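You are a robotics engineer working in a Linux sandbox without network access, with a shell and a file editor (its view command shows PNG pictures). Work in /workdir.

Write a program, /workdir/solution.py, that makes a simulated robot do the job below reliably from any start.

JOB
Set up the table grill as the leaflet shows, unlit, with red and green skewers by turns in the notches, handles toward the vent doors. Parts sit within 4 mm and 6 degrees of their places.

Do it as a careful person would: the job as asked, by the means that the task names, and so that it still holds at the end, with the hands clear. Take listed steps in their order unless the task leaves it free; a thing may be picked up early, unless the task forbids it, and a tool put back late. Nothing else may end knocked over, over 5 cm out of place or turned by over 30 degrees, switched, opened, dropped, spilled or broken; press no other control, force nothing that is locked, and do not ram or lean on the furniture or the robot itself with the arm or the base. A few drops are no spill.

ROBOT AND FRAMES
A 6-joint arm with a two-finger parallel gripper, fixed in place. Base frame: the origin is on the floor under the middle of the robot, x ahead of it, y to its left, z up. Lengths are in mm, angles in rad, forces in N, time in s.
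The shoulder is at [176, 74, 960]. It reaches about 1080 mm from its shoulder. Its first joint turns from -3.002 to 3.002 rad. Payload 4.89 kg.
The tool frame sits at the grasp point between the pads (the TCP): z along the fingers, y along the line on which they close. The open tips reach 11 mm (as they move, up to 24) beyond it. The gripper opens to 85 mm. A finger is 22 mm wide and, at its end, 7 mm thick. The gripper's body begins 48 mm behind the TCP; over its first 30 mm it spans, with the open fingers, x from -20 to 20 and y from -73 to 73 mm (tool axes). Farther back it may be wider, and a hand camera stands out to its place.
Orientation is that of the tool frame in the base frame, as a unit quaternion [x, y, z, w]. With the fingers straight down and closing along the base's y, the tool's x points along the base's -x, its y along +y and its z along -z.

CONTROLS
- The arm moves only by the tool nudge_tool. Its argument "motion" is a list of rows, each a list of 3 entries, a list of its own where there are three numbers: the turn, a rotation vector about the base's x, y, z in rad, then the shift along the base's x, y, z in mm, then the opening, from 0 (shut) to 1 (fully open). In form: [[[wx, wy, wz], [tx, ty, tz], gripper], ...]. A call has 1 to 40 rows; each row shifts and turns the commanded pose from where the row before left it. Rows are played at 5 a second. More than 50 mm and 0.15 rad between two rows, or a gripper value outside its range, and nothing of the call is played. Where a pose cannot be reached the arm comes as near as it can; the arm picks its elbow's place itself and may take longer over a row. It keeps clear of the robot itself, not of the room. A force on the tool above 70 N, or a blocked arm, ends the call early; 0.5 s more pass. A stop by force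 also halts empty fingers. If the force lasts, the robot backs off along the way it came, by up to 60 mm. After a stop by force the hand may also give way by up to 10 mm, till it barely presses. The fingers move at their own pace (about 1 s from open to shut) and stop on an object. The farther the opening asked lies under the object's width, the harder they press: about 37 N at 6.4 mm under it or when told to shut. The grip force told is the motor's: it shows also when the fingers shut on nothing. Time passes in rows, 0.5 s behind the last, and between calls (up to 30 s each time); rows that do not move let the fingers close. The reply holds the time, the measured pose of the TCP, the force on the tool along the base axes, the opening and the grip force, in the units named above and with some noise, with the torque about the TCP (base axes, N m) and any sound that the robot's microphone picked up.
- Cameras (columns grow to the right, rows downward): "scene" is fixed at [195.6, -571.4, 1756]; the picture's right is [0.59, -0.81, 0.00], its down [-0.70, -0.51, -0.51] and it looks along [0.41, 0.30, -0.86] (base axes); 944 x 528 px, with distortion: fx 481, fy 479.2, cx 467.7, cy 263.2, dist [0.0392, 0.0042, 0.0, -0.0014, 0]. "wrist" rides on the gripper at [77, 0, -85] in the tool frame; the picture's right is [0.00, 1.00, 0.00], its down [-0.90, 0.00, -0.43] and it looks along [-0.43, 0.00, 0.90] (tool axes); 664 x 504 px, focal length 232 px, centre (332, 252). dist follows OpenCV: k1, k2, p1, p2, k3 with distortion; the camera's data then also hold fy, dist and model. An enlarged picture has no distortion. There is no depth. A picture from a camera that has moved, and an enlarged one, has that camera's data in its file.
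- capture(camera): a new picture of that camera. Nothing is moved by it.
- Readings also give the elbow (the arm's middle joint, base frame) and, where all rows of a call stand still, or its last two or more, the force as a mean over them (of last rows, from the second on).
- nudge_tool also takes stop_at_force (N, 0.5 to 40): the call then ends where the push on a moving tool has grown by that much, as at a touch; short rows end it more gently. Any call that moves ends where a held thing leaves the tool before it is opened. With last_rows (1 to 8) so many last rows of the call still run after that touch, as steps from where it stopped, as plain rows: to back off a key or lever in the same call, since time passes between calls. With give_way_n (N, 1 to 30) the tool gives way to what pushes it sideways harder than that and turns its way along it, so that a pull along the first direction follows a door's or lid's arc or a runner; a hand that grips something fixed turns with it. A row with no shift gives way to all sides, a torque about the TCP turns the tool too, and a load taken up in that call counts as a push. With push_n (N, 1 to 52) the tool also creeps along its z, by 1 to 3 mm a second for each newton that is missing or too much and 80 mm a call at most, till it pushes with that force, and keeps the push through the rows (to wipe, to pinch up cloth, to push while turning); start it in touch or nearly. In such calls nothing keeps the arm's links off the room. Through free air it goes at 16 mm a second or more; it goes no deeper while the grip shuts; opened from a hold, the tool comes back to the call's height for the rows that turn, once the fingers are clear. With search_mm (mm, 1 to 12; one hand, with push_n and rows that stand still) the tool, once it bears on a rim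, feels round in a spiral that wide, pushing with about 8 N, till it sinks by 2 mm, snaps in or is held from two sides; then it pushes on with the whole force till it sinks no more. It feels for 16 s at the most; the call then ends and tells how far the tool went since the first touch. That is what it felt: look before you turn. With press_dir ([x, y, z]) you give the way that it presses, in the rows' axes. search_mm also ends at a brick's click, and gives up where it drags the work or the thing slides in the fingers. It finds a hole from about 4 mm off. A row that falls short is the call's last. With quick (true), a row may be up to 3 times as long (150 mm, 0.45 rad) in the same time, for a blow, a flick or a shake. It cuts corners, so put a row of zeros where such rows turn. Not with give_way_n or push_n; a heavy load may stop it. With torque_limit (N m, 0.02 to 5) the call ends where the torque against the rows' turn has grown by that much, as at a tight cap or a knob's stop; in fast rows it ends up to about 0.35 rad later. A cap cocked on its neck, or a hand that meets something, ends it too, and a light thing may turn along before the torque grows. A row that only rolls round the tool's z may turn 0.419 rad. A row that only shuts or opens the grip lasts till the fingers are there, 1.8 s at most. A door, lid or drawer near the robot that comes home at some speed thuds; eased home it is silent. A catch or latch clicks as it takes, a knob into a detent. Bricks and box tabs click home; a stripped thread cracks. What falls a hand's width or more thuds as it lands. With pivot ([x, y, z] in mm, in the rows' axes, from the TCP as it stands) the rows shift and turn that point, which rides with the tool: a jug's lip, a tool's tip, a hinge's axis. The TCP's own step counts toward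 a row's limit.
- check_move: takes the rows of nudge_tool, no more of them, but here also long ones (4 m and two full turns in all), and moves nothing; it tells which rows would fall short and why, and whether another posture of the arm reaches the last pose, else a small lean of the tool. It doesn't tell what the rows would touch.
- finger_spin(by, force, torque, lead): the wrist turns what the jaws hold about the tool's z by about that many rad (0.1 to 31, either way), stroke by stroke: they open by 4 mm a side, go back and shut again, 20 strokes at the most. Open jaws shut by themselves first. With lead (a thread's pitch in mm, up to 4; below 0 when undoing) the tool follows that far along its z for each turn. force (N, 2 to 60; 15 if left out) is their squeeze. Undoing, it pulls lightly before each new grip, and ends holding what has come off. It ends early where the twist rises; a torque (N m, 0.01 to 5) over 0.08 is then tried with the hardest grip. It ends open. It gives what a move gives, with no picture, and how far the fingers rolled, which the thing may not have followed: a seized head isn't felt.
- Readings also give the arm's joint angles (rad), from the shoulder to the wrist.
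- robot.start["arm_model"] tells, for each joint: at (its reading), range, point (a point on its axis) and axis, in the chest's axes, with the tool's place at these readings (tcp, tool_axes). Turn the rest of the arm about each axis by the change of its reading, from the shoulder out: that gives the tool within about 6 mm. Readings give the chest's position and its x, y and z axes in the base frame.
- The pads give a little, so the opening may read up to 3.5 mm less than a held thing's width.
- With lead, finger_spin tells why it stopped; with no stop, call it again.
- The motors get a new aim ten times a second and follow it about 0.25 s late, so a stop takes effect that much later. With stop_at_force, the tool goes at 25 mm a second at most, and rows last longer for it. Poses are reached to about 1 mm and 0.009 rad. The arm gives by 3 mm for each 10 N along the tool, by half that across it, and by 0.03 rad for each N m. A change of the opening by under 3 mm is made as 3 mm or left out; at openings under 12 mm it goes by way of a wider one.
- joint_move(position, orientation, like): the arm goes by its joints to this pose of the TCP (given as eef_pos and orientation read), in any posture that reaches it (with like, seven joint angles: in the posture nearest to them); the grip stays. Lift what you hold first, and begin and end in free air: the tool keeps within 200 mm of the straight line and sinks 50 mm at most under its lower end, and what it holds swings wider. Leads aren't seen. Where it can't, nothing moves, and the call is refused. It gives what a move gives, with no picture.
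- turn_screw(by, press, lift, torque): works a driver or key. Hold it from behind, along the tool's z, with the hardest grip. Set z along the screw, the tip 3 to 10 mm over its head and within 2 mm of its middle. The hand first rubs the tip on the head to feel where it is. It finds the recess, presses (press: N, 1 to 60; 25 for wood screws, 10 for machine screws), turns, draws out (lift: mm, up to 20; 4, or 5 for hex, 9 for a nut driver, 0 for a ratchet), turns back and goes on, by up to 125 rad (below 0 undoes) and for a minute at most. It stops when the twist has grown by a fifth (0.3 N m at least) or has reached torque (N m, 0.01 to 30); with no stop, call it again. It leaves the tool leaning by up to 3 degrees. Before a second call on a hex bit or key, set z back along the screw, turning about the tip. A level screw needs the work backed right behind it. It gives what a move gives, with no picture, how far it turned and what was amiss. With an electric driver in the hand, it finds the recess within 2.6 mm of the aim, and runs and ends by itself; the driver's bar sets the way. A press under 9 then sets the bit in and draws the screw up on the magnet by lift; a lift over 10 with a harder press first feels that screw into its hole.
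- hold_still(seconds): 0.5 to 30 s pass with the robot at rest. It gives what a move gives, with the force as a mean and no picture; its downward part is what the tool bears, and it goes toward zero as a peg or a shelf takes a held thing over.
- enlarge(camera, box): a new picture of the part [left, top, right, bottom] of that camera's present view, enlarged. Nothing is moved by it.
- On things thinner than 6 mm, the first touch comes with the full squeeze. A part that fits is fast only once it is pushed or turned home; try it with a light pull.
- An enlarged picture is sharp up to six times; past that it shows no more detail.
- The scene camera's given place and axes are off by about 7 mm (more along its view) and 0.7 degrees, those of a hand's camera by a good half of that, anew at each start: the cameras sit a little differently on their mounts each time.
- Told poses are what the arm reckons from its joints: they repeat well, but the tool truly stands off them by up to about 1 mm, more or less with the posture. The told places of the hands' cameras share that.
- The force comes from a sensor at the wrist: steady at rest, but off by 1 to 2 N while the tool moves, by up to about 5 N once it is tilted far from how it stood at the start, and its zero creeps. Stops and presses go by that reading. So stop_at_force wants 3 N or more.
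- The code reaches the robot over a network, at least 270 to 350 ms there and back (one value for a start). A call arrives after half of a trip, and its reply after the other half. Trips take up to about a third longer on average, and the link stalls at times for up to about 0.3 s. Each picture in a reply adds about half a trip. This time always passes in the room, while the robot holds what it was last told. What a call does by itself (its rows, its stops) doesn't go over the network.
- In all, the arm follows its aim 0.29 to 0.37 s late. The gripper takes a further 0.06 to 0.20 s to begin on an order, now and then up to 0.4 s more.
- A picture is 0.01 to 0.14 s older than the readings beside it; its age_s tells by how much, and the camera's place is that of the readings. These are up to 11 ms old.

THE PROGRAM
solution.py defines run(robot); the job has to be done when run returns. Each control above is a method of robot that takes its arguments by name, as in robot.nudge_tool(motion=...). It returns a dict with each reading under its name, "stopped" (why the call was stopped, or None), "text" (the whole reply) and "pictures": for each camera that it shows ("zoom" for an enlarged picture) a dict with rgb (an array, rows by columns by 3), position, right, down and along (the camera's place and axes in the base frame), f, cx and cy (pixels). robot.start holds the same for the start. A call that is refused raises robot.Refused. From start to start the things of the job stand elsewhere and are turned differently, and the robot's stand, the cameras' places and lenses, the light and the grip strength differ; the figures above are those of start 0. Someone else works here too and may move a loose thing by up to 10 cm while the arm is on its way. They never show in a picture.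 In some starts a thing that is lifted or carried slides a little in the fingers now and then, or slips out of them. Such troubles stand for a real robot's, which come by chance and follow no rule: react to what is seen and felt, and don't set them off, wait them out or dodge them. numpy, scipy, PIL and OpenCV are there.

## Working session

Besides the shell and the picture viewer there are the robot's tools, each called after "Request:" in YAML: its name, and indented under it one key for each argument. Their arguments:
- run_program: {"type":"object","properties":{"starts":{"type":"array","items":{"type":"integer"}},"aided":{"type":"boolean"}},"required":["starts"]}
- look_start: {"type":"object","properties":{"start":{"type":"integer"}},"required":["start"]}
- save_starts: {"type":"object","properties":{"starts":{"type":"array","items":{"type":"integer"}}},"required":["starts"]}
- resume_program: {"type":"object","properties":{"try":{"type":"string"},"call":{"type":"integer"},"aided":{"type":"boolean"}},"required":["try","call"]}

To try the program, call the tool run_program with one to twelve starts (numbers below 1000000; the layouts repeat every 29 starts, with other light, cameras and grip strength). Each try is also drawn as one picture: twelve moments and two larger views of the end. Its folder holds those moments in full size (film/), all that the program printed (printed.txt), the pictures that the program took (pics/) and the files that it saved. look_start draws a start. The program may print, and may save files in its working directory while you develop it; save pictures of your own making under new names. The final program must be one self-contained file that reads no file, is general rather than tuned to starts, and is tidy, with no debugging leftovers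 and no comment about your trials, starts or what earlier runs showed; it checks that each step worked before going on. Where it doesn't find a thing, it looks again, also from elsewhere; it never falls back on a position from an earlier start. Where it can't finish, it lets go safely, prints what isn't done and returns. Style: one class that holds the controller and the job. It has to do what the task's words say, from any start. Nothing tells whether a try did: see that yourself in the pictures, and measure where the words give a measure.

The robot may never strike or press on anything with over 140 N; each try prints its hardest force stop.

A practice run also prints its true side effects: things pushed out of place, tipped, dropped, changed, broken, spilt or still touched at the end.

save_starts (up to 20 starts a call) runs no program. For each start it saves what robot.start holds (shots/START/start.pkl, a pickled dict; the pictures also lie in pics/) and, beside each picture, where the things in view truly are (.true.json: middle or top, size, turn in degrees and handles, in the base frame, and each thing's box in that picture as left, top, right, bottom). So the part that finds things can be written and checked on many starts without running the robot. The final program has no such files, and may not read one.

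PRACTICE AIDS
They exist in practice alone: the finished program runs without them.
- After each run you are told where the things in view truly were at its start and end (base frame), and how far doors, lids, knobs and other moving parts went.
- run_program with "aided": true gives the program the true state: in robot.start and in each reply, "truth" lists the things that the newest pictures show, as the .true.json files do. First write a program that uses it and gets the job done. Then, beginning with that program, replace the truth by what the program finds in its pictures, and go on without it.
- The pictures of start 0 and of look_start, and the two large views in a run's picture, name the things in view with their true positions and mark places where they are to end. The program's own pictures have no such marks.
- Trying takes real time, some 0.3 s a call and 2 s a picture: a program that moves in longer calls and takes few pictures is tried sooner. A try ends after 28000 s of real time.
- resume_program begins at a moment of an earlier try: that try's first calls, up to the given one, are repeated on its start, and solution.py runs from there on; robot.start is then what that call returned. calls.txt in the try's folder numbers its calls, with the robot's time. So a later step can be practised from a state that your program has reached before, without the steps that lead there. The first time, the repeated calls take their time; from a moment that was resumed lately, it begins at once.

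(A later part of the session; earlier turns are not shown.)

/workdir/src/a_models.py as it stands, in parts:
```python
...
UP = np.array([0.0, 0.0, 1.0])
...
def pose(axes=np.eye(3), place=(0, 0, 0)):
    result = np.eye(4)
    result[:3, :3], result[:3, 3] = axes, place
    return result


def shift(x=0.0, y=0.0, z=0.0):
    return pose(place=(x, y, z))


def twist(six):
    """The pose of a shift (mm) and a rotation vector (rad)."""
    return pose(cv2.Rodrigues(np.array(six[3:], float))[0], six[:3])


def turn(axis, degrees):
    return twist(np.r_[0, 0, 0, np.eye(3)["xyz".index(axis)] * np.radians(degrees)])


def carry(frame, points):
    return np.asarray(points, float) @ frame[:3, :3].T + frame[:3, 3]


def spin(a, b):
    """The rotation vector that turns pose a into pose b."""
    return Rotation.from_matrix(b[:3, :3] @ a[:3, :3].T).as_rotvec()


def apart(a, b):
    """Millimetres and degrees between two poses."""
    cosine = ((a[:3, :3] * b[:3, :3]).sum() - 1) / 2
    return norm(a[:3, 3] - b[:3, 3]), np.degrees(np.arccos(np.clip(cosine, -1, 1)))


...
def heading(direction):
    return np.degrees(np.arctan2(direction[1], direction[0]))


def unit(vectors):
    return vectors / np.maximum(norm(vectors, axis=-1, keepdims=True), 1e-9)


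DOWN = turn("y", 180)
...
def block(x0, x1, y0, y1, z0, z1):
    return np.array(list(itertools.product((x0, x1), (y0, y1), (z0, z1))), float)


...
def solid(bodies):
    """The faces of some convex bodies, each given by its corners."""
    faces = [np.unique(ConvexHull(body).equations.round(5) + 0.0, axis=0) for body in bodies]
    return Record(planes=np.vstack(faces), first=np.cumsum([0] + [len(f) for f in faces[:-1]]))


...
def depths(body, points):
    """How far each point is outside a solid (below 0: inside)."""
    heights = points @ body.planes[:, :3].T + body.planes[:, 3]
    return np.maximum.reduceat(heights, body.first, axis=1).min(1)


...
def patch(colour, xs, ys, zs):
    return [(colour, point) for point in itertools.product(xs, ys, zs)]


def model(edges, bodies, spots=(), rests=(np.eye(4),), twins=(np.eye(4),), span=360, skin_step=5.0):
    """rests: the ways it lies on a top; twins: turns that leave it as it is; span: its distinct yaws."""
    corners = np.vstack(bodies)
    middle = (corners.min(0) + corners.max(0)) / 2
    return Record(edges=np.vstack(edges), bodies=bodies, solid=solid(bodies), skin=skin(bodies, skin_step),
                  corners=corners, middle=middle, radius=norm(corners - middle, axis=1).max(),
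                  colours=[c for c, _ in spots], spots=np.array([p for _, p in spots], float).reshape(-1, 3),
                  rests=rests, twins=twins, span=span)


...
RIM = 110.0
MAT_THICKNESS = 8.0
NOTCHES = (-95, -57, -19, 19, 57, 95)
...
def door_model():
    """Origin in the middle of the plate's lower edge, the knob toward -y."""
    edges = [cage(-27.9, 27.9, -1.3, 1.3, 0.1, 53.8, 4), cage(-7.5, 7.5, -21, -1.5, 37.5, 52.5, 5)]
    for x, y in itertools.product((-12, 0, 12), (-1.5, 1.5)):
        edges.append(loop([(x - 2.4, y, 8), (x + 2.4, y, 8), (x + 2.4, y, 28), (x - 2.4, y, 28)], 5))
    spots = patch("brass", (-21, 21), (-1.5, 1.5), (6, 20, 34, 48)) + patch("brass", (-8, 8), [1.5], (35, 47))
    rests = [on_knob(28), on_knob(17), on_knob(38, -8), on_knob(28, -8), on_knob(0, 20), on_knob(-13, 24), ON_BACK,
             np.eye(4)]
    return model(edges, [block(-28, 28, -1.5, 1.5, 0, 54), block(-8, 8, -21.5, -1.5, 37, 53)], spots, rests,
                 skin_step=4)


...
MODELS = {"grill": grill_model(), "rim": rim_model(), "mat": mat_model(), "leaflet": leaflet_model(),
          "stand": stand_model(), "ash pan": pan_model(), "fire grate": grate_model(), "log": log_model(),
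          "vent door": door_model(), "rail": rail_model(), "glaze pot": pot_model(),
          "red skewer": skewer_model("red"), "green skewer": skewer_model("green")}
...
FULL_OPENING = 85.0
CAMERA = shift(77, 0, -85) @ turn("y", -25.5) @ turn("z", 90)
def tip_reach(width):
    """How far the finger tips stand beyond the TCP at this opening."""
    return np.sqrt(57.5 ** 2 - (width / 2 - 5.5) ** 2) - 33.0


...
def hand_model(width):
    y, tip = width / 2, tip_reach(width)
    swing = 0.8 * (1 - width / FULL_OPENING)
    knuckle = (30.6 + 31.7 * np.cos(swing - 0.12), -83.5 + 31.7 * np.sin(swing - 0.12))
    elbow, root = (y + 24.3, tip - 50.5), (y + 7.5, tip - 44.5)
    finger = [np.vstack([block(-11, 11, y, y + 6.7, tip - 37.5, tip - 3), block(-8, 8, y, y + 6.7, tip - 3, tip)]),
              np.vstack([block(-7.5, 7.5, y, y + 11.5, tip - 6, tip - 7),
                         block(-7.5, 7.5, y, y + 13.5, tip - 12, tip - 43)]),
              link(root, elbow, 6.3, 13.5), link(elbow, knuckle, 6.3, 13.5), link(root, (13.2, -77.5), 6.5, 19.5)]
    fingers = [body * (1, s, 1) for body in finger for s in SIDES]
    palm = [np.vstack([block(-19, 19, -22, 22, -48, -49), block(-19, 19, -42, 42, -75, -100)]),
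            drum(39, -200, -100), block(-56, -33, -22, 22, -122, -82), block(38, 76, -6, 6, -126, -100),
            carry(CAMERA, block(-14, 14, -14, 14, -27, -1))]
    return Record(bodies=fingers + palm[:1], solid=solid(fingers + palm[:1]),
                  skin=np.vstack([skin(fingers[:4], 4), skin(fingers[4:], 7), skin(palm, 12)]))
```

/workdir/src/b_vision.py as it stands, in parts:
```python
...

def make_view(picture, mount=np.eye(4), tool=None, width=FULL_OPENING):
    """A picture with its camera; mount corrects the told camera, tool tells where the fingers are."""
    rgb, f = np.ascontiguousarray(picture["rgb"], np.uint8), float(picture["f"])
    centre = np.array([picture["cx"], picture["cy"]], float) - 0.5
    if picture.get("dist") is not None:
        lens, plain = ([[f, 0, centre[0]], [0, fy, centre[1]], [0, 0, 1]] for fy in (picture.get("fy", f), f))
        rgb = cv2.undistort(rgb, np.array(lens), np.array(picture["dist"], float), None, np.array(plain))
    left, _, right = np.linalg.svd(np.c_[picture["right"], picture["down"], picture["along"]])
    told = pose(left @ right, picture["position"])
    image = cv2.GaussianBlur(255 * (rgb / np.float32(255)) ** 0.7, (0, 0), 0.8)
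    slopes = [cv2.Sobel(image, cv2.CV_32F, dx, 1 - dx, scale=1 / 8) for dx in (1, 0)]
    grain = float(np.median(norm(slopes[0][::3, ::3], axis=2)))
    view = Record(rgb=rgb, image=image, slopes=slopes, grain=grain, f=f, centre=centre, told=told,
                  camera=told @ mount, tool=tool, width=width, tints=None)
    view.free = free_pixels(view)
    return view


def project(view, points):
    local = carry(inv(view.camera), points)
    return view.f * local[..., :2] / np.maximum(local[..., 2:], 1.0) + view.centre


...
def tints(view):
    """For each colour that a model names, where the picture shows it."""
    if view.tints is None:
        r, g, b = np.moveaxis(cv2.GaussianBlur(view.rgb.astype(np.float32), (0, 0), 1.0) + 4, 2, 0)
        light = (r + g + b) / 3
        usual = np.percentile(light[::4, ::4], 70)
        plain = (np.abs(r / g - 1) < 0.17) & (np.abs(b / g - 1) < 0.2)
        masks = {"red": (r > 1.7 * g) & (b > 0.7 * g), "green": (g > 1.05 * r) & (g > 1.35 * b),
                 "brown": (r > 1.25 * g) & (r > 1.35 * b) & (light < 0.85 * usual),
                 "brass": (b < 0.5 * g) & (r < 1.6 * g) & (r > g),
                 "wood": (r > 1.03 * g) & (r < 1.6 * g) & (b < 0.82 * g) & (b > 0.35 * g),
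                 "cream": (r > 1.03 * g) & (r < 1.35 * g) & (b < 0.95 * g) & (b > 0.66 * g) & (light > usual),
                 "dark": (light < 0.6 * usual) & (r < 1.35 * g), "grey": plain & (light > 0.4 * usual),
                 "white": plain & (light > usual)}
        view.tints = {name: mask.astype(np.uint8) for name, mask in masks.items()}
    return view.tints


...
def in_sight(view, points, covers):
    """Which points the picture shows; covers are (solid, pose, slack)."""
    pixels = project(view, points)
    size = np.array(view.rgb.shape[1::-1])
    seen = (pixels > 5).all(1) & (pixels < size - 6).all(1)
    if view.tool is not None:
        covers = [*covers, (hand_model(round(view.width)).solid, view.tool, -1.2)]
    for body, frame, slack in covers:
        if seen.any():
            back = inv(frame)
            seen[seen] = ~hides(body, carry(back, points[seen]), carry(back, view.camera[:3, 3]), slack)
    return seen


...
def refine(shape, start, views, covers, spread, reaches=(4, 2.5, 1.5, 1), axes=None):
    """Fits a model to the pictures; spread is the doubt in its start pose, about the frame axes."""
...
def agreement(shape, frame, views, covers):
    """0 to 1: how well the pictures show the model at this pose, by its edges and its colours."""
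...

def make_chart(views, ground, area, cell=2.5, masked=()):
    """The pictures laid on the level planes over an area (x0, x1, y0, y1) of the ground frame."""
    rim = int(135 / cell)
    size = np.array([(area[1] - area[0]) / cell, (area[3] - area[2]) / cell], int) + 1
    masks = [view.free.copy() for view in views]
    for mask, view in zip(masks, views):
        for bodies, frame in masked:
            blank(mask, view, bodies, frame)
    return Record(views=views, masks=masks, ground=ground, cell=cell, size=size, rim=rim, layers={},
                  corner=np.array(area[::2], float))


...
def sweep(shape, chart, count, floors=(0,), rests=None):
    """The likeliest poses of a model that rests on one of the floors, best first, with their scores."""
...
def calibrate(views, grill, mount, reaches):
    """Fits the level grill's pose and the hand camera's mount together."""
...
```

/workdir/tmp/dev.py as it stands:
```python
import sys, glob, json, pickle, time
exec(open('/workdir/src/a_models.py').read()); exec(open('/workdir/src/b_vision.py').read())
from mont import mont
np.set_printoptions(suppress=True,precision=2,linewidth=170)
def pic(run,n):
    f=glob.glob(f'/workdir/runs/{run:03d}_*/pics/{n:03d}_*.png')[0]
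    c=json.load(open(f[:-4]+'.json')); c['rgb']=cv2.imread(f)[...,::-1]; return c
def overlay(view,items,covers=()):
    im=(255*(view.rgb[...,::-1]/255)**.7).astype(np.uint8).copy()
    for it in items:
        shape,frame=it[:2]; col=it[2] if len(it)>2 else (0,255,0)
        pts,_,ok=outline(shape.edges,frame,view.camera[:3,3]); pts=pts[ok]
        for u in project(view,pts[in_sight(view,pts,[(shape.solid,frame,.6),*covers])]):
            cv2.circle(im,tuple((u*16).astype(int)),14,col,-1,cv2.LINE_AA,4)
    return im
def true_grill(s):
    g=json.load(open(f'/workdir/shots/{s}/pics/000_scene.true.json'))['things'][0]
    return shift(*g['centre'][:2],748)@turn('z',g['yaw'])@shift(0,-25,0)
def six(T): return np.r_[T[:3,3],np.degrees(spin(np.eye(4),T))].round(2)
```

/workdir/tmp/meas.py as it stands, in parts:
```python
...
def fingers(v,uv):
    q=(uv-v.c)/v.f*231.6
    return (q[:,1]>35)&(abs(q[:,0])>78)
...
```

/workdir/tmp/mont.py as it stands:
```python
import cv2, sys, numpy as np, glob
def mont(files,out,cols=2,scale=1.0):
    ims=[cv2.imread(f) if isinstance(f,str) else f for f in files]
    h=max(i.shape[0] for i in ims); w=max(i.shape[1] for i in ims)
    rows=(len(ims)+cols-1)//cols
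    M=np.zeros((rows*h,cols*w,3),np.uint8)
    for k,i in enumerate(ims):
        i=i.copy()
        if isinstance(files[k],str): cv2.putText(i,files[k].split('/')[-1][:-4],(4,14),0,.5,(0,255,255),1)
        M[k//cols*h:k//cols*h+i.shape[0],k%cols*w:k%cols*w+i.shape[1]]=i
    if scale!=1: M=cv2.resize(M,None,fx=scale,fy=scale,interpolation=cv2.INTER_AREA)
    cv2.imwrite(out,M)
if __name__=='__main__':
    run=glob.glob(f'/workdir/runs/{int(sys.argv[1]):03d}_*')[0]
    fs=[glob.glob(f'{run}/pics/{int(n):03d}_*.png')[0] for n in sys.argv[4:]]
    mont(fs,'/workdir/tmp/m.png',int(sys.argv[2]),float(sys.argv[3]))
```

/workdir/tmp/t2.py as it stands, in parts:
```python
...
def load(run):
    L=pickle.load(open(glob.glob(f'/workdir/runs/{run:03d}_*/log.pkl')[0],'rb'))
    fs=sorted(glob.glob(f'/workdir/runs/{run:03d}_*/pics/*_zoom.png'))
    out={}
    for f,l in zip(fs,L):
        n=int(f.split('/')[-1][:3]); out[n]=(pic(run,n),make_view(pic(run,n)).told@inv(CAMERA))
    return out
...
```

View /workdir/tmp/a.png

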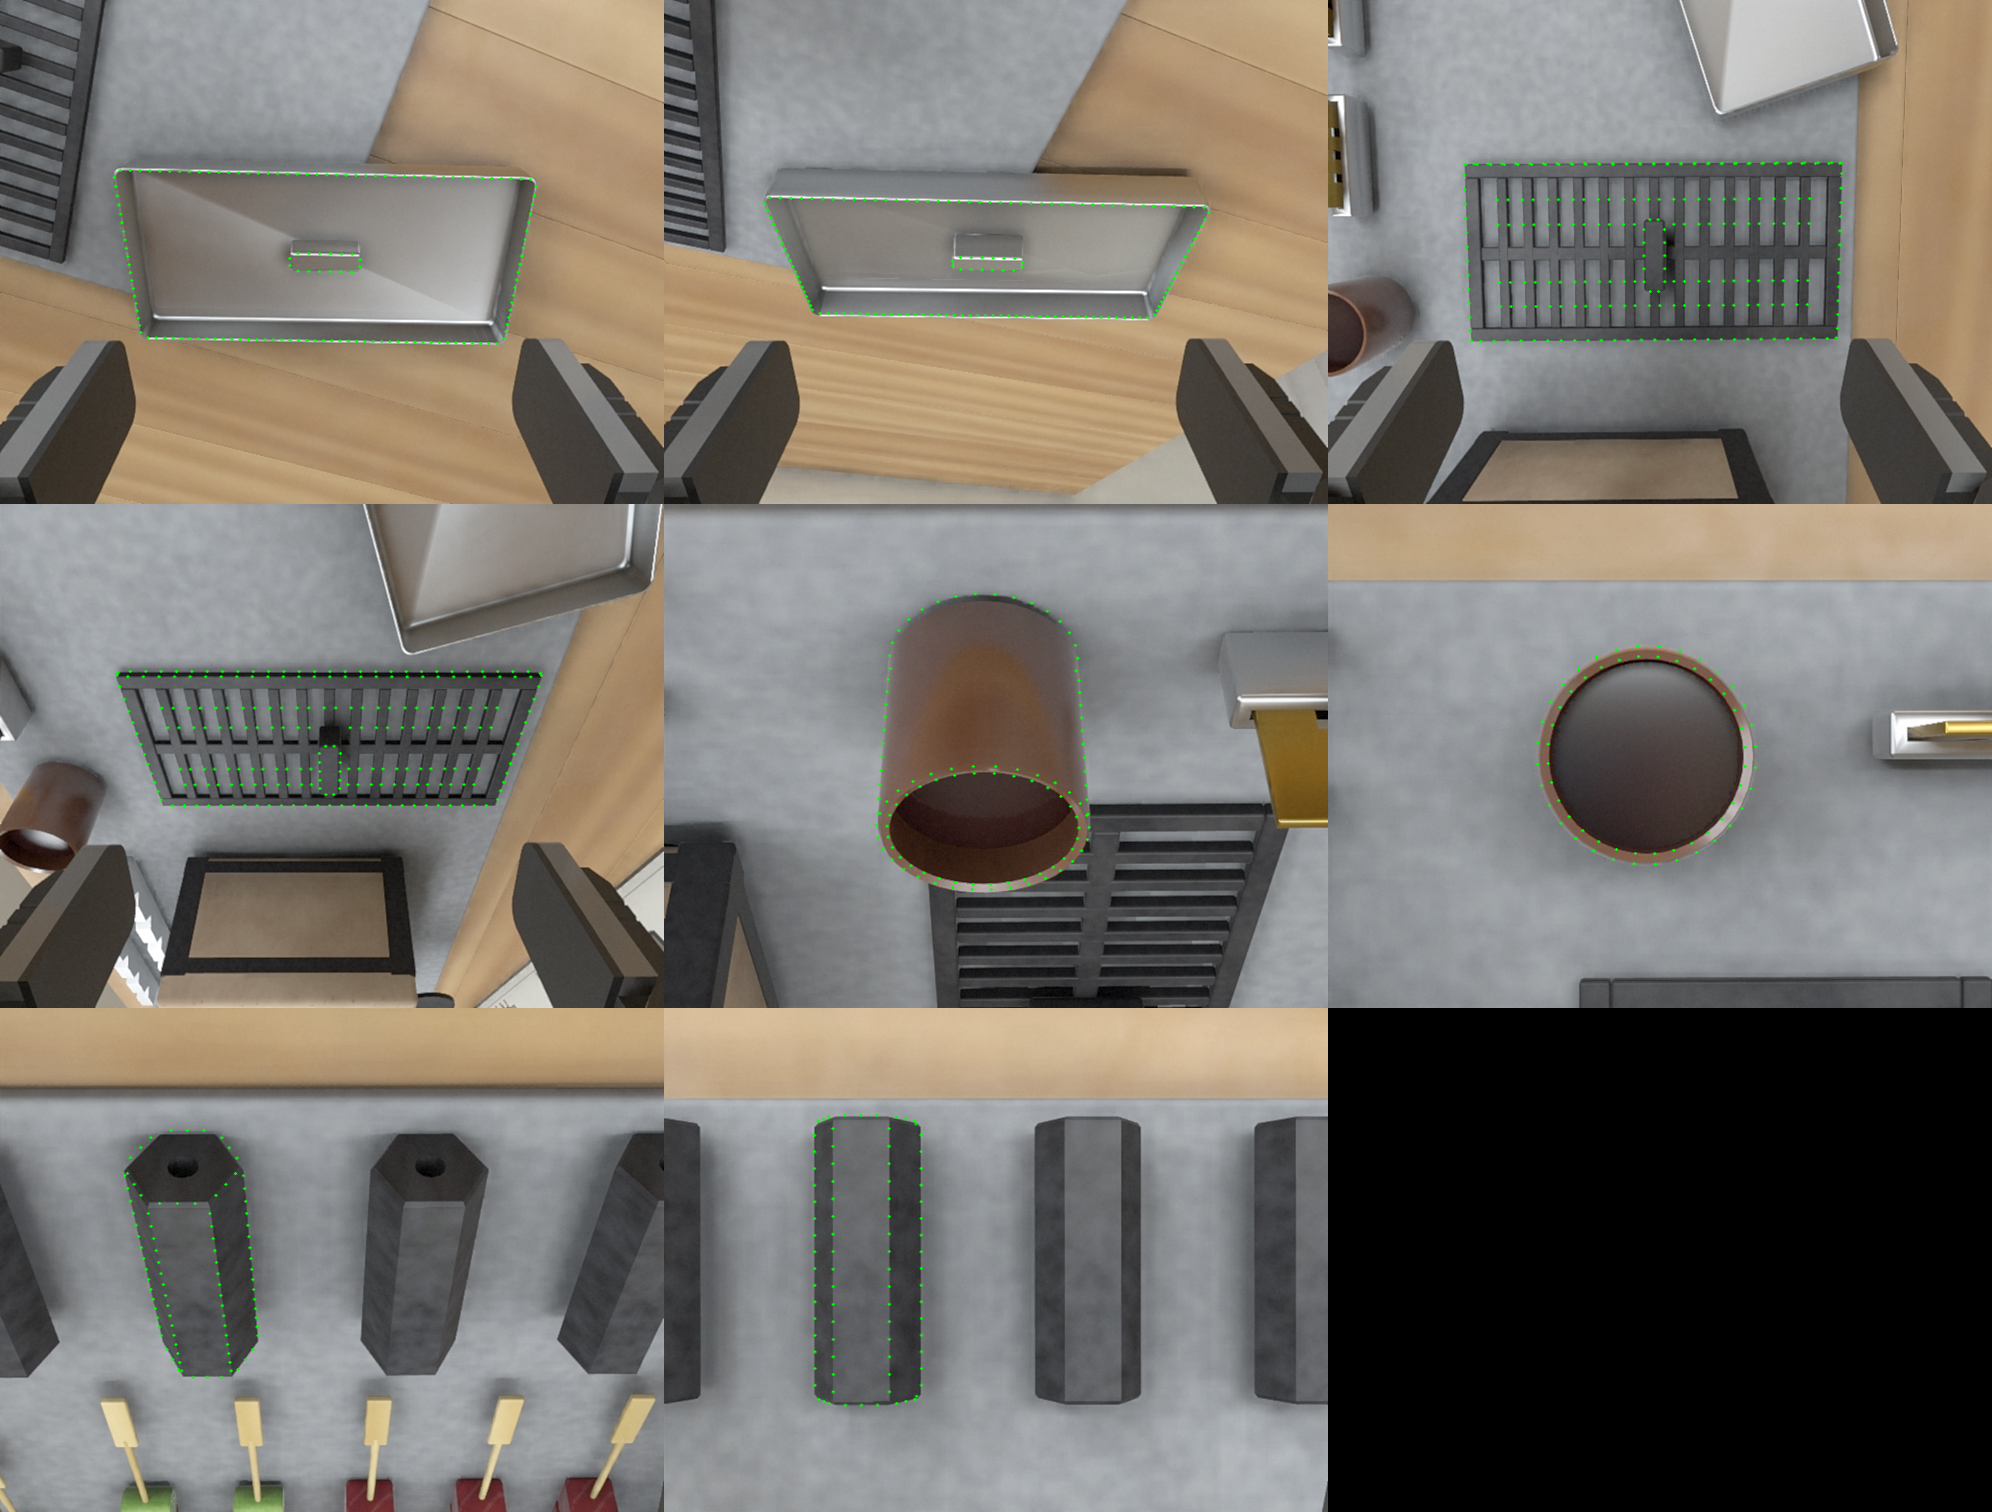

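View /workdir/tmp/b.png

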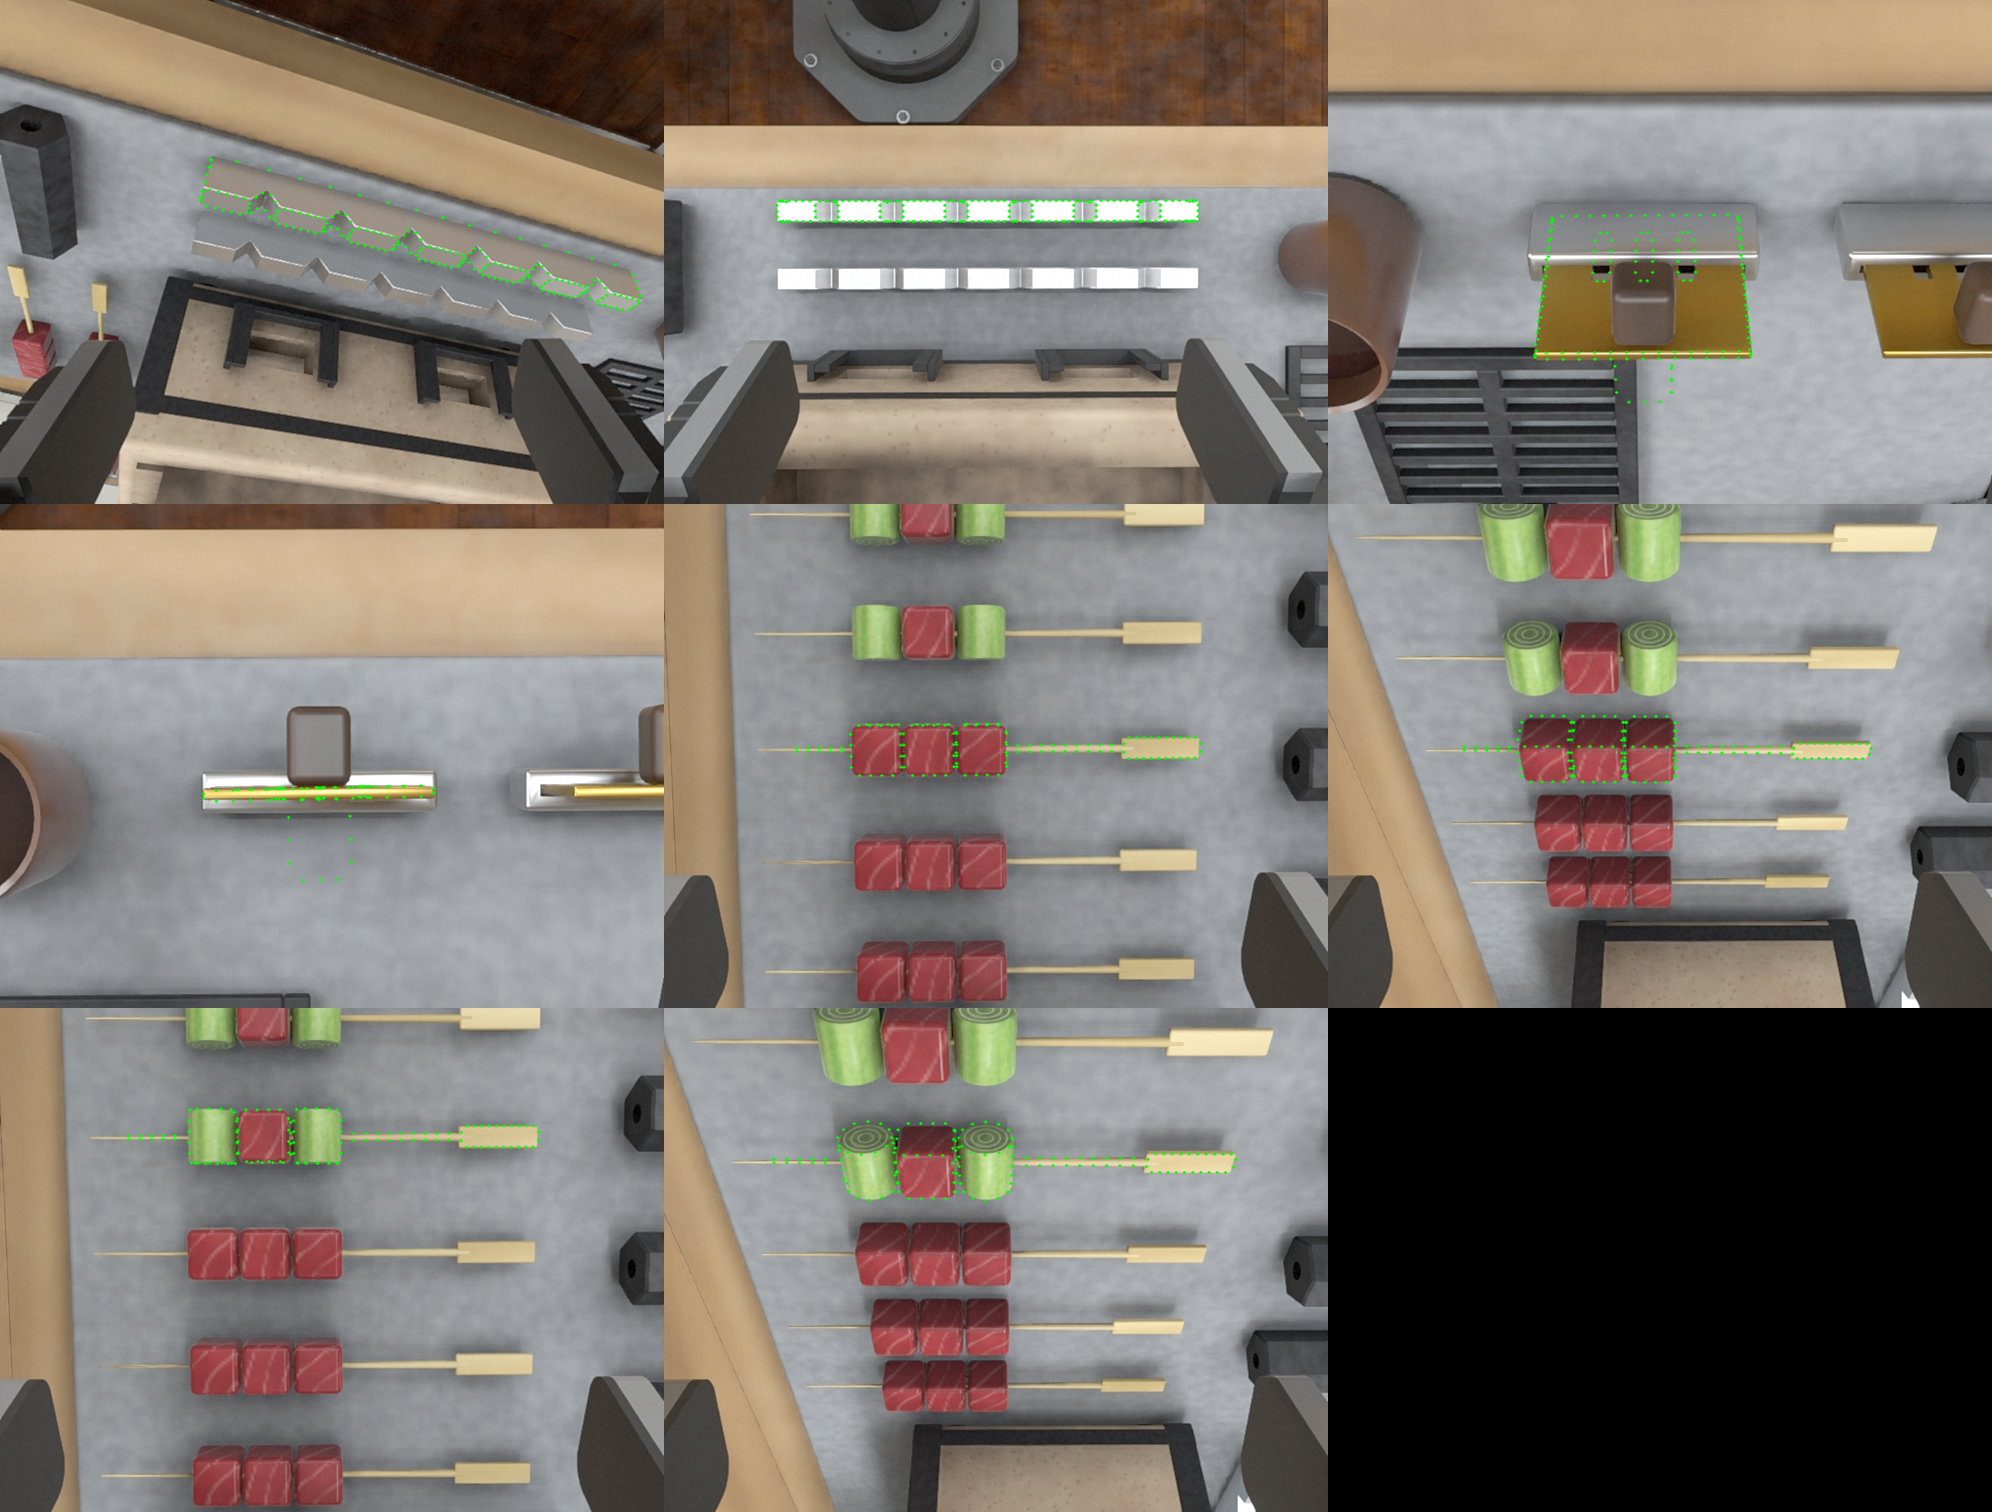

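```bash
cd /workdir && python3 - <<'EOF'
s=open('src/a_models.py').read()
s=s.replace("""corners=corners, middle=middle, radius=norm(corners - middle, axis=1).max(),
""","""corners=corners, middle=middle, half=corners.max(0) - middle,
                  radius=norm(corners - middle, axis=1).max(),
""")
i=s.index("    return Record(bodies=fingers + palm[:1]")
s=s[:i]+'''    points = np.vstack([skin(fingers[:4], 4), skin(fingers[4:], 7), skin(palm, 12)])
    return Record(bodies=fingers + palm[:1], cover=solid(fingers + palm[:1]), solid=solid(fingers + palm),
                  skin=points, corners=np.vstack(fingers + palm))


# ---------------------------------------------------------------- the arm

UPPER_ARM, FOREARM, SIDESTEP, WRIST_LINK, HAND_LENGTH, WRIST_RADIUS = 425.0, 392.0, 134.0, 100.0, 242.0, 62.0


def posture(tool, shoulder):
    """The elbow's bend, the wrist's roll and the wrist joints' places at a pose; None if it is out of reach."""
    x, z = tool[:3, 0], tool[:3, 2]
    wrist = tool[:3, 3] - HAND_LENGTH * z - shoulder
    distance = np.hypot(*wrist[:2])
    if distance < 2 * SIDESTEP:
        return None
    pan = np.arctan2(wrist[1], wrist[0]) - np.arcsin(SIDESTEP / distance)
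    ahead, aside = np.array([np.cos(pan), np.sin(pan), 0]), np.array([-np.sin(pan), np.cos(pan), 0])
    axis = unit(np.cross(aside, z))
    joint = wrist + WRIST_LINK * axis
    cosine = ((joint @ ahead) ** 2 + joint[2] ** 2 - UPPER_ARM ** 2 - FOREARM ** 2) / (2 * UPPER_ARM * FOREARM)
    bend, roll = np.arccos(np.clip(cosine, -1, 1)), np.arctan2(np.cross(axis, x) @ z, axis @ x)
    if not 0.28 < bend < 2.6 or abs(roll) > 2.88 or abs(aside @ z) > 0.85 or abs(pan) > 2.9:
        return None
    return Record(bend=bend, roll=roll, joints=shoulder + np.array([wrist, joint, joint - SIDESTEP * aside]))


def crossings(start, goal):
    """Ways between two poses on which a level thing stays level, the shorter turn first."""
    x, y, z, w = Rotation.from_matrix(goal[:3, :3] @ start[:3, :3].T).as_quat()
    yaw = (np.degrees(2 * np.arctan2(z, w)) + 180) % 360 - 180
    tilt, step = spin(start, turn("z", -yaw) @ goal), goal[:3, 3] - start[:3, 3]
    for timing, degrees in itertools.product((1, 3, 1 / 3), (yaw, yaw - np.copysign(360, yaw))):
        count = int(max(norm(step) / 40, (abs(degrees) + np.degrees(norm(tilt))) / 7.5) * max(timing, 1 / timing)) + 2
        shares = [(t ** max(1, 1 / timing), t ** max(1, timing)) for t in np.linspace(0, 1, count)]
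        yield [pose((turn("z", degrees * turned) @ twist(np.r_[0, 0, 0, tilt * turned]) @ start)[:3, :3],
                    start[:3, 3] + moved * step) for moved, turned in shares]


def raised(frame, height):
    return shift(z=height) @ frame


# ---------------------------------------------------------------- grips and seats

def pinches(width, centres, yaws=(0, 180), leans=(0,), reaches=(5,), rolls=(0,), best_lean=0, cost=0.0):
    """Tool poses in a part's frame, the tips so far past a centre; a rolled grip rights the part as it shuts."""
    grips = []
    for (rank, centre), yaw, lean, reach, roll in itertools.product(enumerate(centres), yaws, leans, reaches, rolls):
        frame = shift(*centre) @ turn("z", yaw) @ turn("y", lean)
        hand = DOWN @ shift(z=reach - tip_reach(width))
        price = cost + 0.3 * rank + 0.03 * abs(lean - best_lean) + 0.15 * (reaches[0] - reach) + 0.06 * abs(roll)
        grips.append(Record(held=frame @ hand, taken=frame @ turn("x", roll) @ hand, width=width, cost=price))
    return grips


LEANS = (0, -10, 10, -20, 20, -30, 30, -40, 40)
SKEWER_GRIPS = pinches(8.7, [(0, -95, 0), (0, -101, 0)], (90, -90), LEANS, (5, 3.5, 2))
GRIPS = {
    "ash pan": (pinches(12, [(0, 0, 12)], (0, 180), LEANS, (6.5, 4.5, 2.5))
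                + pinches(40, [(0, 0, 12)], (90, -90), LEANS, (6.5, 4.5, 2.5), cost=1.0)),
    "fire grate": (pinches(12, [(0, 0, 15)], (90, -90), LEANS, (6.5, 4.5, 2.5))
                   + pinches(40, [(0, 0, 15)], (0, 180), LEANS, (6.5, 4.5, 2.5), cost=1.0)),
    "log": pinches(31, [(0, 0, 0), (-12, 0, 0), (12, 0, 0)], (0, 180), LEANS[:7], (5, 3.5)),
    "vent door": pinches(16, [(0, -14, 45)], [-90], (12, 20, 28, 35, 42, 50), (6, 4, 2), best_lean=28),
    "rail": pinches(12, [(x, 0, 16) for x in (0, -38, 38)], (0, 180), LEANS[:5], (4.5, 2.5), (0, -8, 8, -14, 14, -20, 20)),
    "glaze pot": pinches(46, [(0, 0, 40)], range(0, 360, 30), LEANS[:5], (14, 8)),
    "red skewer": SKEWER_GRIPS, "green skewer": SKEWER_GRIPS}
EDGE_GRIPS = pinches(56, [(0, 0, 44), (0, 0, 36)], (90, -90), (-45, -35, -25, -15, 15, 25, 35, 45), (9, 6, 3))


def step(kind, seat, mouth, tight=False, standoff=0.0):
    """A part's seat in the grill; its fit begins so far above it, and it comes down at a standoff in y."""
    return Record(kind=kind, seat=seat, mouth=mouth, tight=tight, standoff=standoff)


STEPS = [step("ash pan", shift(z=28), 82, True), step("fire grate", shift(z=50), 60, True),
         *[step("log", shift(x, y, 68.5), 55) for y in (20.5, -20.5) for x in (-58, 58)],
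         *[step("vent door", shift(x, -79.8, 26), 36, True, -10) for x in (-60, 60)],
         *[step("rail", shift(0, y, 100), 10, True) for y in (46.5, -46.5)],
         step("glaze pot", shift(0, 107.4, 65.7), 20, True, 6),
         *[step(("red skewer", "green skewer")[k % 2], shift(x, 0, 115.5), 14) for k, x in enumerate(NOTCHES)]]
'''
s=s.replace('''    spots = patch("brass", (-21, 21), (-1.5, 1.5), (6, 20, 34, 48)) + patch("brass", (-8, 8), [1.5], (35, 47))
''','''    spots = patch("brass", (-21, 21), (-1.5, 1.5), (6, 20, 34, 48)) + patch("brass", (-8, 8), [1.5], (35, 47))
    spots += patch("knob", (-4, 4), [-21.5], (41, 49)) + patch("knob", (-4, 4), (-9, -17), [53])
''')
open('src/a_models.py','w').write(s)
s=open('src/b_vision.py').read()
s=s.replace("hand_model(round(view.width)).solid","hand_model(round(view.width)).cover")
s=s.replace('''"brass": (b < 0.5 * g)''','''"knob": (r > 1.03 * b) & (b > 0.68 * g) & (light < 0.9 * usual),
                 "brass": (b < 0.5 * g)''')
s=s.replace("def make_chart(views, ground, area, cell=2.5, masked=()):","def make_chart(views, ground, area, cell=2.5, masked=(), margin=135):").replace("rim = int(135 / cell)","rim = int(margin / cell)")
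open('src/b_vision.py','w').write(s)
EOF
cat > src/c_job.py <<'EOF'


# ---------------------------------------------------------------- the job

CRUISE = RIM + 42
WORKPLACE = (-570, 540, -270, 270)
SEEN = 0.3


class GrillJob:
    """Controls the arm and works through the leaflet. A setback raises RuntimeError and the step starts anew."""

    def __init__(self, robot):
        self.robot = robot
        start = robot.start
        self.shoulder = np.array(start["chest position"], float) + start["arm_model"]["point"][0]
        self.lens = make_view(start["pictures"]["wrist"])
        self.mount, self.biases = np.eye(4), [np.zeros(3)]
        self.opening = FULL_OPENING
        self.grill = self.held = None
        self.things = []
        self.note(start)

    # ------------------------------------------------------------ moving

    def note(self, reply):
        self.reading = np.array(reply["eef_pos"], float)
        self.tool = pose(Rotation.from_quat(reply["orientation"]).as_matrix(),
                         self.reading + np.mean(self.biases, axis=0))
        self.width, self.force = reply["gripper_width"], np.array(reply["contact_force"])
        return reply.get("stopped")

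    def rows(self, start, path, pace):
        """Rows along a path of poses, pace mm long at the most."""
        rows = []
        for a, b in zip([start, *path], path):
            turned, moved = spin(a, b), b[:3, 3] - a[:3, 3]
            count = int(max(norm(turned) / 0.14, norm(moved) / pace)) + 1
            rows += [[(turned / count).tolist(), (moved / count).tolist(), self.opening / FULL_OPENING]] * count
        return rows

    def play(self, rows, **options):
        """Plays rows; tells why they were stopped, if they were."""
        for first in range(0, len(rows), 40):
            stopped = self.note(self.robot.nudge_tool(motion=rows[first:first + 40], **options))
            if self.held and self.width < self.held.width - 5:
                self.lose_hold()
            if stopped:
                return stopped
        return None

    def move(self, *path, pace=45.0):
        stopped = self.play(self.rows(self.tool, [*path, path[-1]], pace))
        if stopped or apart(self.tool, path[-1])[0] > 8:
            raise RuntimeError(f"the arm didn't get there ({stopped})")

    def set_jaws(self, opening):
        self.opening = float(np.clip(opening, 0, FULL_OPENING))
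        self.play(self.rows(self.tool, [self.tool] * 2, 1))

    def settle(self, goal, tolerance, point=(0, 0, 0)):
        """Moves to a pose near by, until a point of the tool frame is that close to its place."""
        for _ in range(5):
            miss = carry(goal, point) - carry(self.tool, point)
            if norm(miss[:2]) < tolerance and abs(miss[2]) < 1.5 and apart(goal, self.tool)[1] < 0.6 * tolerance:
                return
            self.move(goal, pace=20)

    def lower(self, *legs, force=6.0, **options):
        """Goes straight down by legs of (mm, mm a row) until it touches; tells whether it did."""
        rows = [row for depth, pace in legs if depth > 0
                for row in self.rows(self.tool, [raised(self.tool, -depth)], pace)]
        return bool(self.play(rows, stop_at_force=force, **options))

    def route(self, start, goal, grip=None):
        """Poses that lead over everything from start to goal, or None; grip holds the thing that is carried."""
        hand = hand_model(round(grip.width if grip else FULL_OPENING))
        loads = [(hand, np.eye(4))] + ([(grip.thing.shape, grip.frame)] if grip else [])
        corners = np.vstack([carry(frame, body.corners) for body, frame in loads])
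        tall = [thing for thing in self.things if thing.kind == "leaflet"]
        floor = -np.inf if self.grill is None else self.grill[2, 3] + CRUISE
        for extra, way in itertools.product((0, 70), crossings(start, goal)):
            way = [raised(p, max(0, floor + extra - carry(p, corners)[:, 2].min())) for p in way]
            if all(posture(p, self.shoulder) for p in way[1:]) and \
                    all(self.gap(body, p @ frame, tall) > 12 for p in way[1::2] for body, frame in loads):
                return way
        return None

    def travel(self, goal):
        """Goes up, across and down to a pose."""
        legs = [self.route(self.tool, goal, self.held)]
        if legs[0] is None and self.grill is not None:
            hub = self.grill @ shift(0, -60, CRUISE + 90) @ turn("z", 90) @ DOWN
            legs = [self.route(self.tool, hub, self.held), self.route(hub, goal, self.held)]
        if None in legs:
            raise RuntimeError("no way leads there")
        way = [p for leg in legs for p in leg]
        gentle = self.held is not None and self.held.thing.kind == "glaze pot"
        self.move(way[0], *way, way[-1], goal, pace=20 if gentle else 42)

    # ------------------------------------------------------------ room to move

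    def gap(self, body, frame, things):
        """The least distance between a body at this pose and the things; beyond 15 mm it is not exact."""
        least = 15.0
        for thing in things:
            into = inv(thing.frame) @ frame
            if (np.abs(into[:3, 3] - thing.shape.middle) < thing.shape.half + 230).all():
                points = carry(into, body.skin)
                near = points[(np.abs(points - thing.shape.middle) < thing.shape.half + 15).all(1)]
                if len(near):
                    least = min(least, depths(thing.shape.solid, near).min(),
                                depths(body.solid, carry(inv(into), thing.shape.skin)).min())
        return least

    def room(self, tool, opening, things):
        """How far the hand and the wrist stay from the table and the things; below 0 out of reach."""
        arm = posture(tool, self.shoulder)
        if arm is None:
            return -1.0
        hand, table = hand_model(round(opening)), self.grill[2, 3] - MAT_THICKNESS
        wrist = min([arm.joints[:, 2].min() - table] + [
            depths(thing.shape.solid, carry(inv(thing.frame), arm.joints)).min() for thing in things])
        return min(wrist - WRIST_RADIUS - 10, carry(tool, hand.corners)[:, 2].min() - table, self.gap(hand, tool, things))

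    def others(self, *left_out):
        return [thing for thing in self.things if not any(thing is other for other in left_out)]

    # ------------------------------------------------------------ looking

    def photo(self, points):
        """A picture of the hand camera, enlarged to these points."""
        size = np.array(self.lens.rgb.shape[1::-1], float)
        self.lens.camera = self.tool @ CAMERA @ self.mount
        pixels = np.clip(project(self.lens, points), 0, size)
        half = size / 2 * np.clip(((np.ptp(pixels, axis=0) + 24) / size).max(), 0.2, 1)
        middle = np.clip((pixels.min(0) + pixels.max(0)) / 2, half, size - half)
        if half[0] > 0.45 * size[0]:
            picture = self.robot.capture(camera="wrist")["pictures"]["wrist"]
        else:
            box = np.r_[middle - half, middle + half].round().astype(int).tolist()
            picture = self.robot.enlarge(camera="wrist", box=box)["pictures"]["zoom"]
        view = make_view(picture, self.mount, self.width)
        self.biases = [*self.biases[-7:], view.tool[:3, 3] - self.reading]
        self.tool = view.tool.copy()
        return view

    def look(self, target, radius, distance, side=0, zenith=15):
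        """Looks at a place from the robot's side, or so many degrees round from it."""
        toward = heading(self.shoulder - target)
        choices = itertools.product((0, -15, 15, -30, 30, -60, 60), (0, 12, -12, 24, 36), (1, 0.85, 1.2))
        for round_by, more, scale in sorted(choices, key=lambda c: abs(c[0]) / 3 + abs(c[1]) + 60 * abs(c[2] - 1)):
            eye = shift(*target) @ turn("z", toward + side + round_by) @ turn("y", zenith + more) @ shift(z=distance * scale)
            tool = eye @ turn("z", -90) @ turn("x", 180) @ inv(CAMERA)
            if posture(raised(tool, 10), self.shoulder) and (self.grill is None or self.room(tool, FULL_OPENING, self.things) > 14):
                self.opening = FULL_OPENING
                self.travel(tool)
                return self.photo(carry(eye, block(-radius, radius, -radius, radius, 0, 0) - distance * scale * UP))
        raise RuntimeError("found no place to look from")

    def covers(self, *left_out):
        return [(thing.shape.solid, thing.frame, 0.3) for thing in self.others(*left_out)
                if thing.kind not in ("mat", "leaflet")]

    def find_grill(self):
        """Finds the grill from afar, then fits it and the hand camera's mount from near by."""
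        picture = self.robot.start["pictures"]["scene"]
        for attempt in range(4):
            views = [make_view(picture)]
            chart = make_chart(views, np.eye(4), (0, 1100, -1000, 1000), 6)
            guess = sweep(MODELS["rim"], chart, attempt + 1, (710, 750, 790))[attempt // 2][1]
            target = np.r_[guess[:2, 3], 860]
            views += [self.look(target, 260, 400, side, 20) for side in (-35, 35)]
            chart = make_chart(views[1:], shift(*target[:2]), (-120, 120, -120, 120), 4, margin=160)
            grill = sweep(MODELS["rim"], chart, 1, range(674, 830, 8))[0][1]
            grill = refine(MODELS["rim"], grill, views[1:], [], (9, 9, 9, 1e-3, 1e-3, 5), (9, 6, 4, 3))
            front = heading(-grill[:3, 1]) - heading(self.shoulder - grill[:3, 3])
            front = (front + 180) % 360 - 180
            for side, zenith, distance in ((75, 25, 300), (0, 55, 270), (-75, 25, 300), (0, 0, 300)):
                views.append(self.look(carry(grill, (0, 0, 80)), 150, distance, front + side, zenith))
            grill, mount = calibrate(views[1:], grill, self.mount, (9, 9, 7, 5, 4, 3, 2, 1.5, 1, 1))
            if agreement(MODELS["grill"], grill, views[3:], []) > 0.5:
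                self.grill, self.mount = grill, mount
                self.things = [self.record("grill", grill)]
                return
            self.look(carry(turn("z", (-45, 45)[attempt % 2]), target), 260, 400)
            picture = self.robot.capture(camera="scene")["pictures"]["scene"]
        raise RuntimeError("didn't find the grill")

    def record(self, kind, frame):
        return Record(kind=kind, shape=MODELS[kind], frame=frame, step=None, sure=False, score=1.0)

    def survey(self, turned=0):
        views = [self.look(carry(self.grill, (x, -10, 0)), 290, 430, turned, zenith)
                 for x, zenith in ((380, 4), (170, 22), (-40, 4), (-250, 22), (-400, 10))]
        return views


def run(robot):
    GrillJob(robot).work()
EOF
python3 - <<'EOF'
s=open('/workdir/src/b_vision.py').read()
s=s.replace('''def make_view(picture, mount=np.eye(4), tool=None, width=FULL_OPENING):
    """A picture with its camera; mount corrects the told camera, tool tells where the fingers are."""''','''def make_view(picture, mount=np.eye(4), width=None):
    """A picture with its camera; a hand camera's comes with its mount's error and the jaws' opening."""''')
s=s.replace("camera=told @ mount, tool=tool, width=width, tints=None)","camera=told @ mount, tool=None if width is None else told @ inv(CAMERA), width=width, tints=None)")
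open('/workdir/src/b_vision.py','w').write(s)
EOF
cat > build.sh <<'EOF'
#!/bin/bash
# build.sh [dev tail]: joins the sources into solution.py
cd /workdir; cat src/a_models.py src/b_vision.py src/c_job.py > solution.py
if [ -n "$1" ]; then cat src/dev_base.py "$1" >> solution.py; fi
python3 -m py_compile solution.py && wc -l solution.py
EOF
chmod +x build.sh
cat > src/dev_base.py <<'EOF'


# ======== DEV
import pickle, time, json, traceback
np.set_printoptions(suppress=True,precision=2,linewidth=200)
def six(T): return np.r_[T[:3,3],np.degrees(spin(np.eye(4),T))].round(2)
class Spy:
    def __init__(s,robot):
        s.robot=robot; s.start=robot.start; s.Refused=robot.Refused; s.n=0; s.truth=robot.start.get('truth'); s.last=robot.start; s.log=[]
    def __getattr__(s,name):
        f=getattr(s.robot,name)
        def call(**kw):
            r=f(**kw); s.n+=1
            if r.get('truth'): s.truth=r['truth']
            if 'eef_pos' in r: s.last=r
            s.log.append((name,kw,{k:v for k,v in r.items() if k!='pictures'}))
            if r.get('stopped'): print('    [%d] stopped:'%s.n,r['stopped'],r.get('contact_force'),r.get('ft_torque'))
            for l in r['text'].split('\n'):
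                if 'sound' in l.lower() or 'heard' in l.lower(): print('    [%d]'%s.n,l)
            return r
        return call
    def save(s): pickle.dump(s.log,open('log.pkl','wb'))
EOF
cat > tmp/e1.py <<'EOF'
def run(robot):
    robot=Spy(robot); j=GrillJob(robot); t=time.time()
    try:
        j.find_grill()
        g=[t for t in robot.start['truth'] if t['name']=='table grill'][0]
        G=shift(*g['centre'][:2],748)@turn('z',g['yaw'])@shift(0,-25,0)
        print('grill',six(inv(G)@j.grill),'mount',six(j.mount),'bias',np.mean(j.biases,0),robot.n,robot.last['clock'],time.time()-t)
        pickle.dump((j.grill,j.mount),open('cal.pkl','wb'))
        j.survey()
        print(robot.n,robot.last['clock'],time.time()-t)
        print(robot.check_move(motion=[[[0,0,0],[-20,0,0],1],[[0,0,0],[-2000,0,0],1]]))
        print(robot.check_move(motion=[[[0,0,0],[-20,0,0],1]]))
        for d in [t for t in robot.start['truth'] if t['name']=='vent door']:
            for side in (-40,40): j.look(np.array(d['centre']),70,230,side,25)
        print(robot.n,robot.last['clock'],time.time()-t)
    except Exception: traceback.print_exc()
    robot.save()
EOF
./build.sh tmp/e1.py && cd tmp && cat > t6.py <<'EOF'
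exec(open('dev.py').read())
import re
for l in open('../runs/004_start3/printed.txt'):
    pass
for s in (0,3,7):
    d=pickle.load(open(f'../shots/{s}/start.pkl','rb'))
    T=pose(Rotation.from_quat(d['orientation']).as_matrix(),d['eef_pos']); print(d['joint angles'],posture(T,np.array([60,0,960.])))
tool=turn('y',25.5)@shift(z=300)@turn("z", -90) @ turn("x", 180) @ inv(CAMERA); print(tool)
tool=turn('y',25.5)@shift(z=300)@turn("z", 90) @ turn("x", 180) @ inv(CAMERA); print(tool)
EOF
python3 t6.py
```

```text
974 solution.py
[-1.005, -0.297, 0.0, 1.885, 1.587, 1.569, -1.004] namespace(bend=np.float64(1.8839516074548837), roll=np.float64(-1.0044499637836395), joints=array([[ 370.8 , -239.07, 1359.1 ],
       [ 317.14, -154.68, 1359.44],
       [ 204.07, -226.58, 1359.44]]))
[-0.949, -0.223, 0.0, 1.99, 1.768, 1.571, -0.949] namespace(bend=np.float64(1.9890868711420007), roll=np.float64(-0.9481412878743818), joints=array([[ 396.9 , -239.5 , 1298.  ],
       [ 338.58, -158.27, 1298.  ],
       [ 229.73, -236.41, 1298.  ]]))
[0.976, -0.045, 0.0, 1.698, 1.653, 1.571, 0.976] namespace(bend=np.float64(1.6992938672367588), roll=np.float64(0.9758906779647887), joints=array([[ 213.2 ,  465.5 , 1352.  ],
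       [ 157.16,  382.68, 1352.  ],
       [ 268.14,  307.58, 1352.  ]]))
[[  1.    -0.    -0.    52.15]
 [  0.    -1.    -0.    -0.  ]
 [ -0.     0.    -1.   185.78]
 [  0.     0.     0.     1.  ]]
[[ -0.63   0.    -0.78 111.55]
 [  0.     1.     0.    -0.  ]
 [  0.78  -0.    -0.63 157.44]
 [  0.     0.     0.     1.  ]]
```

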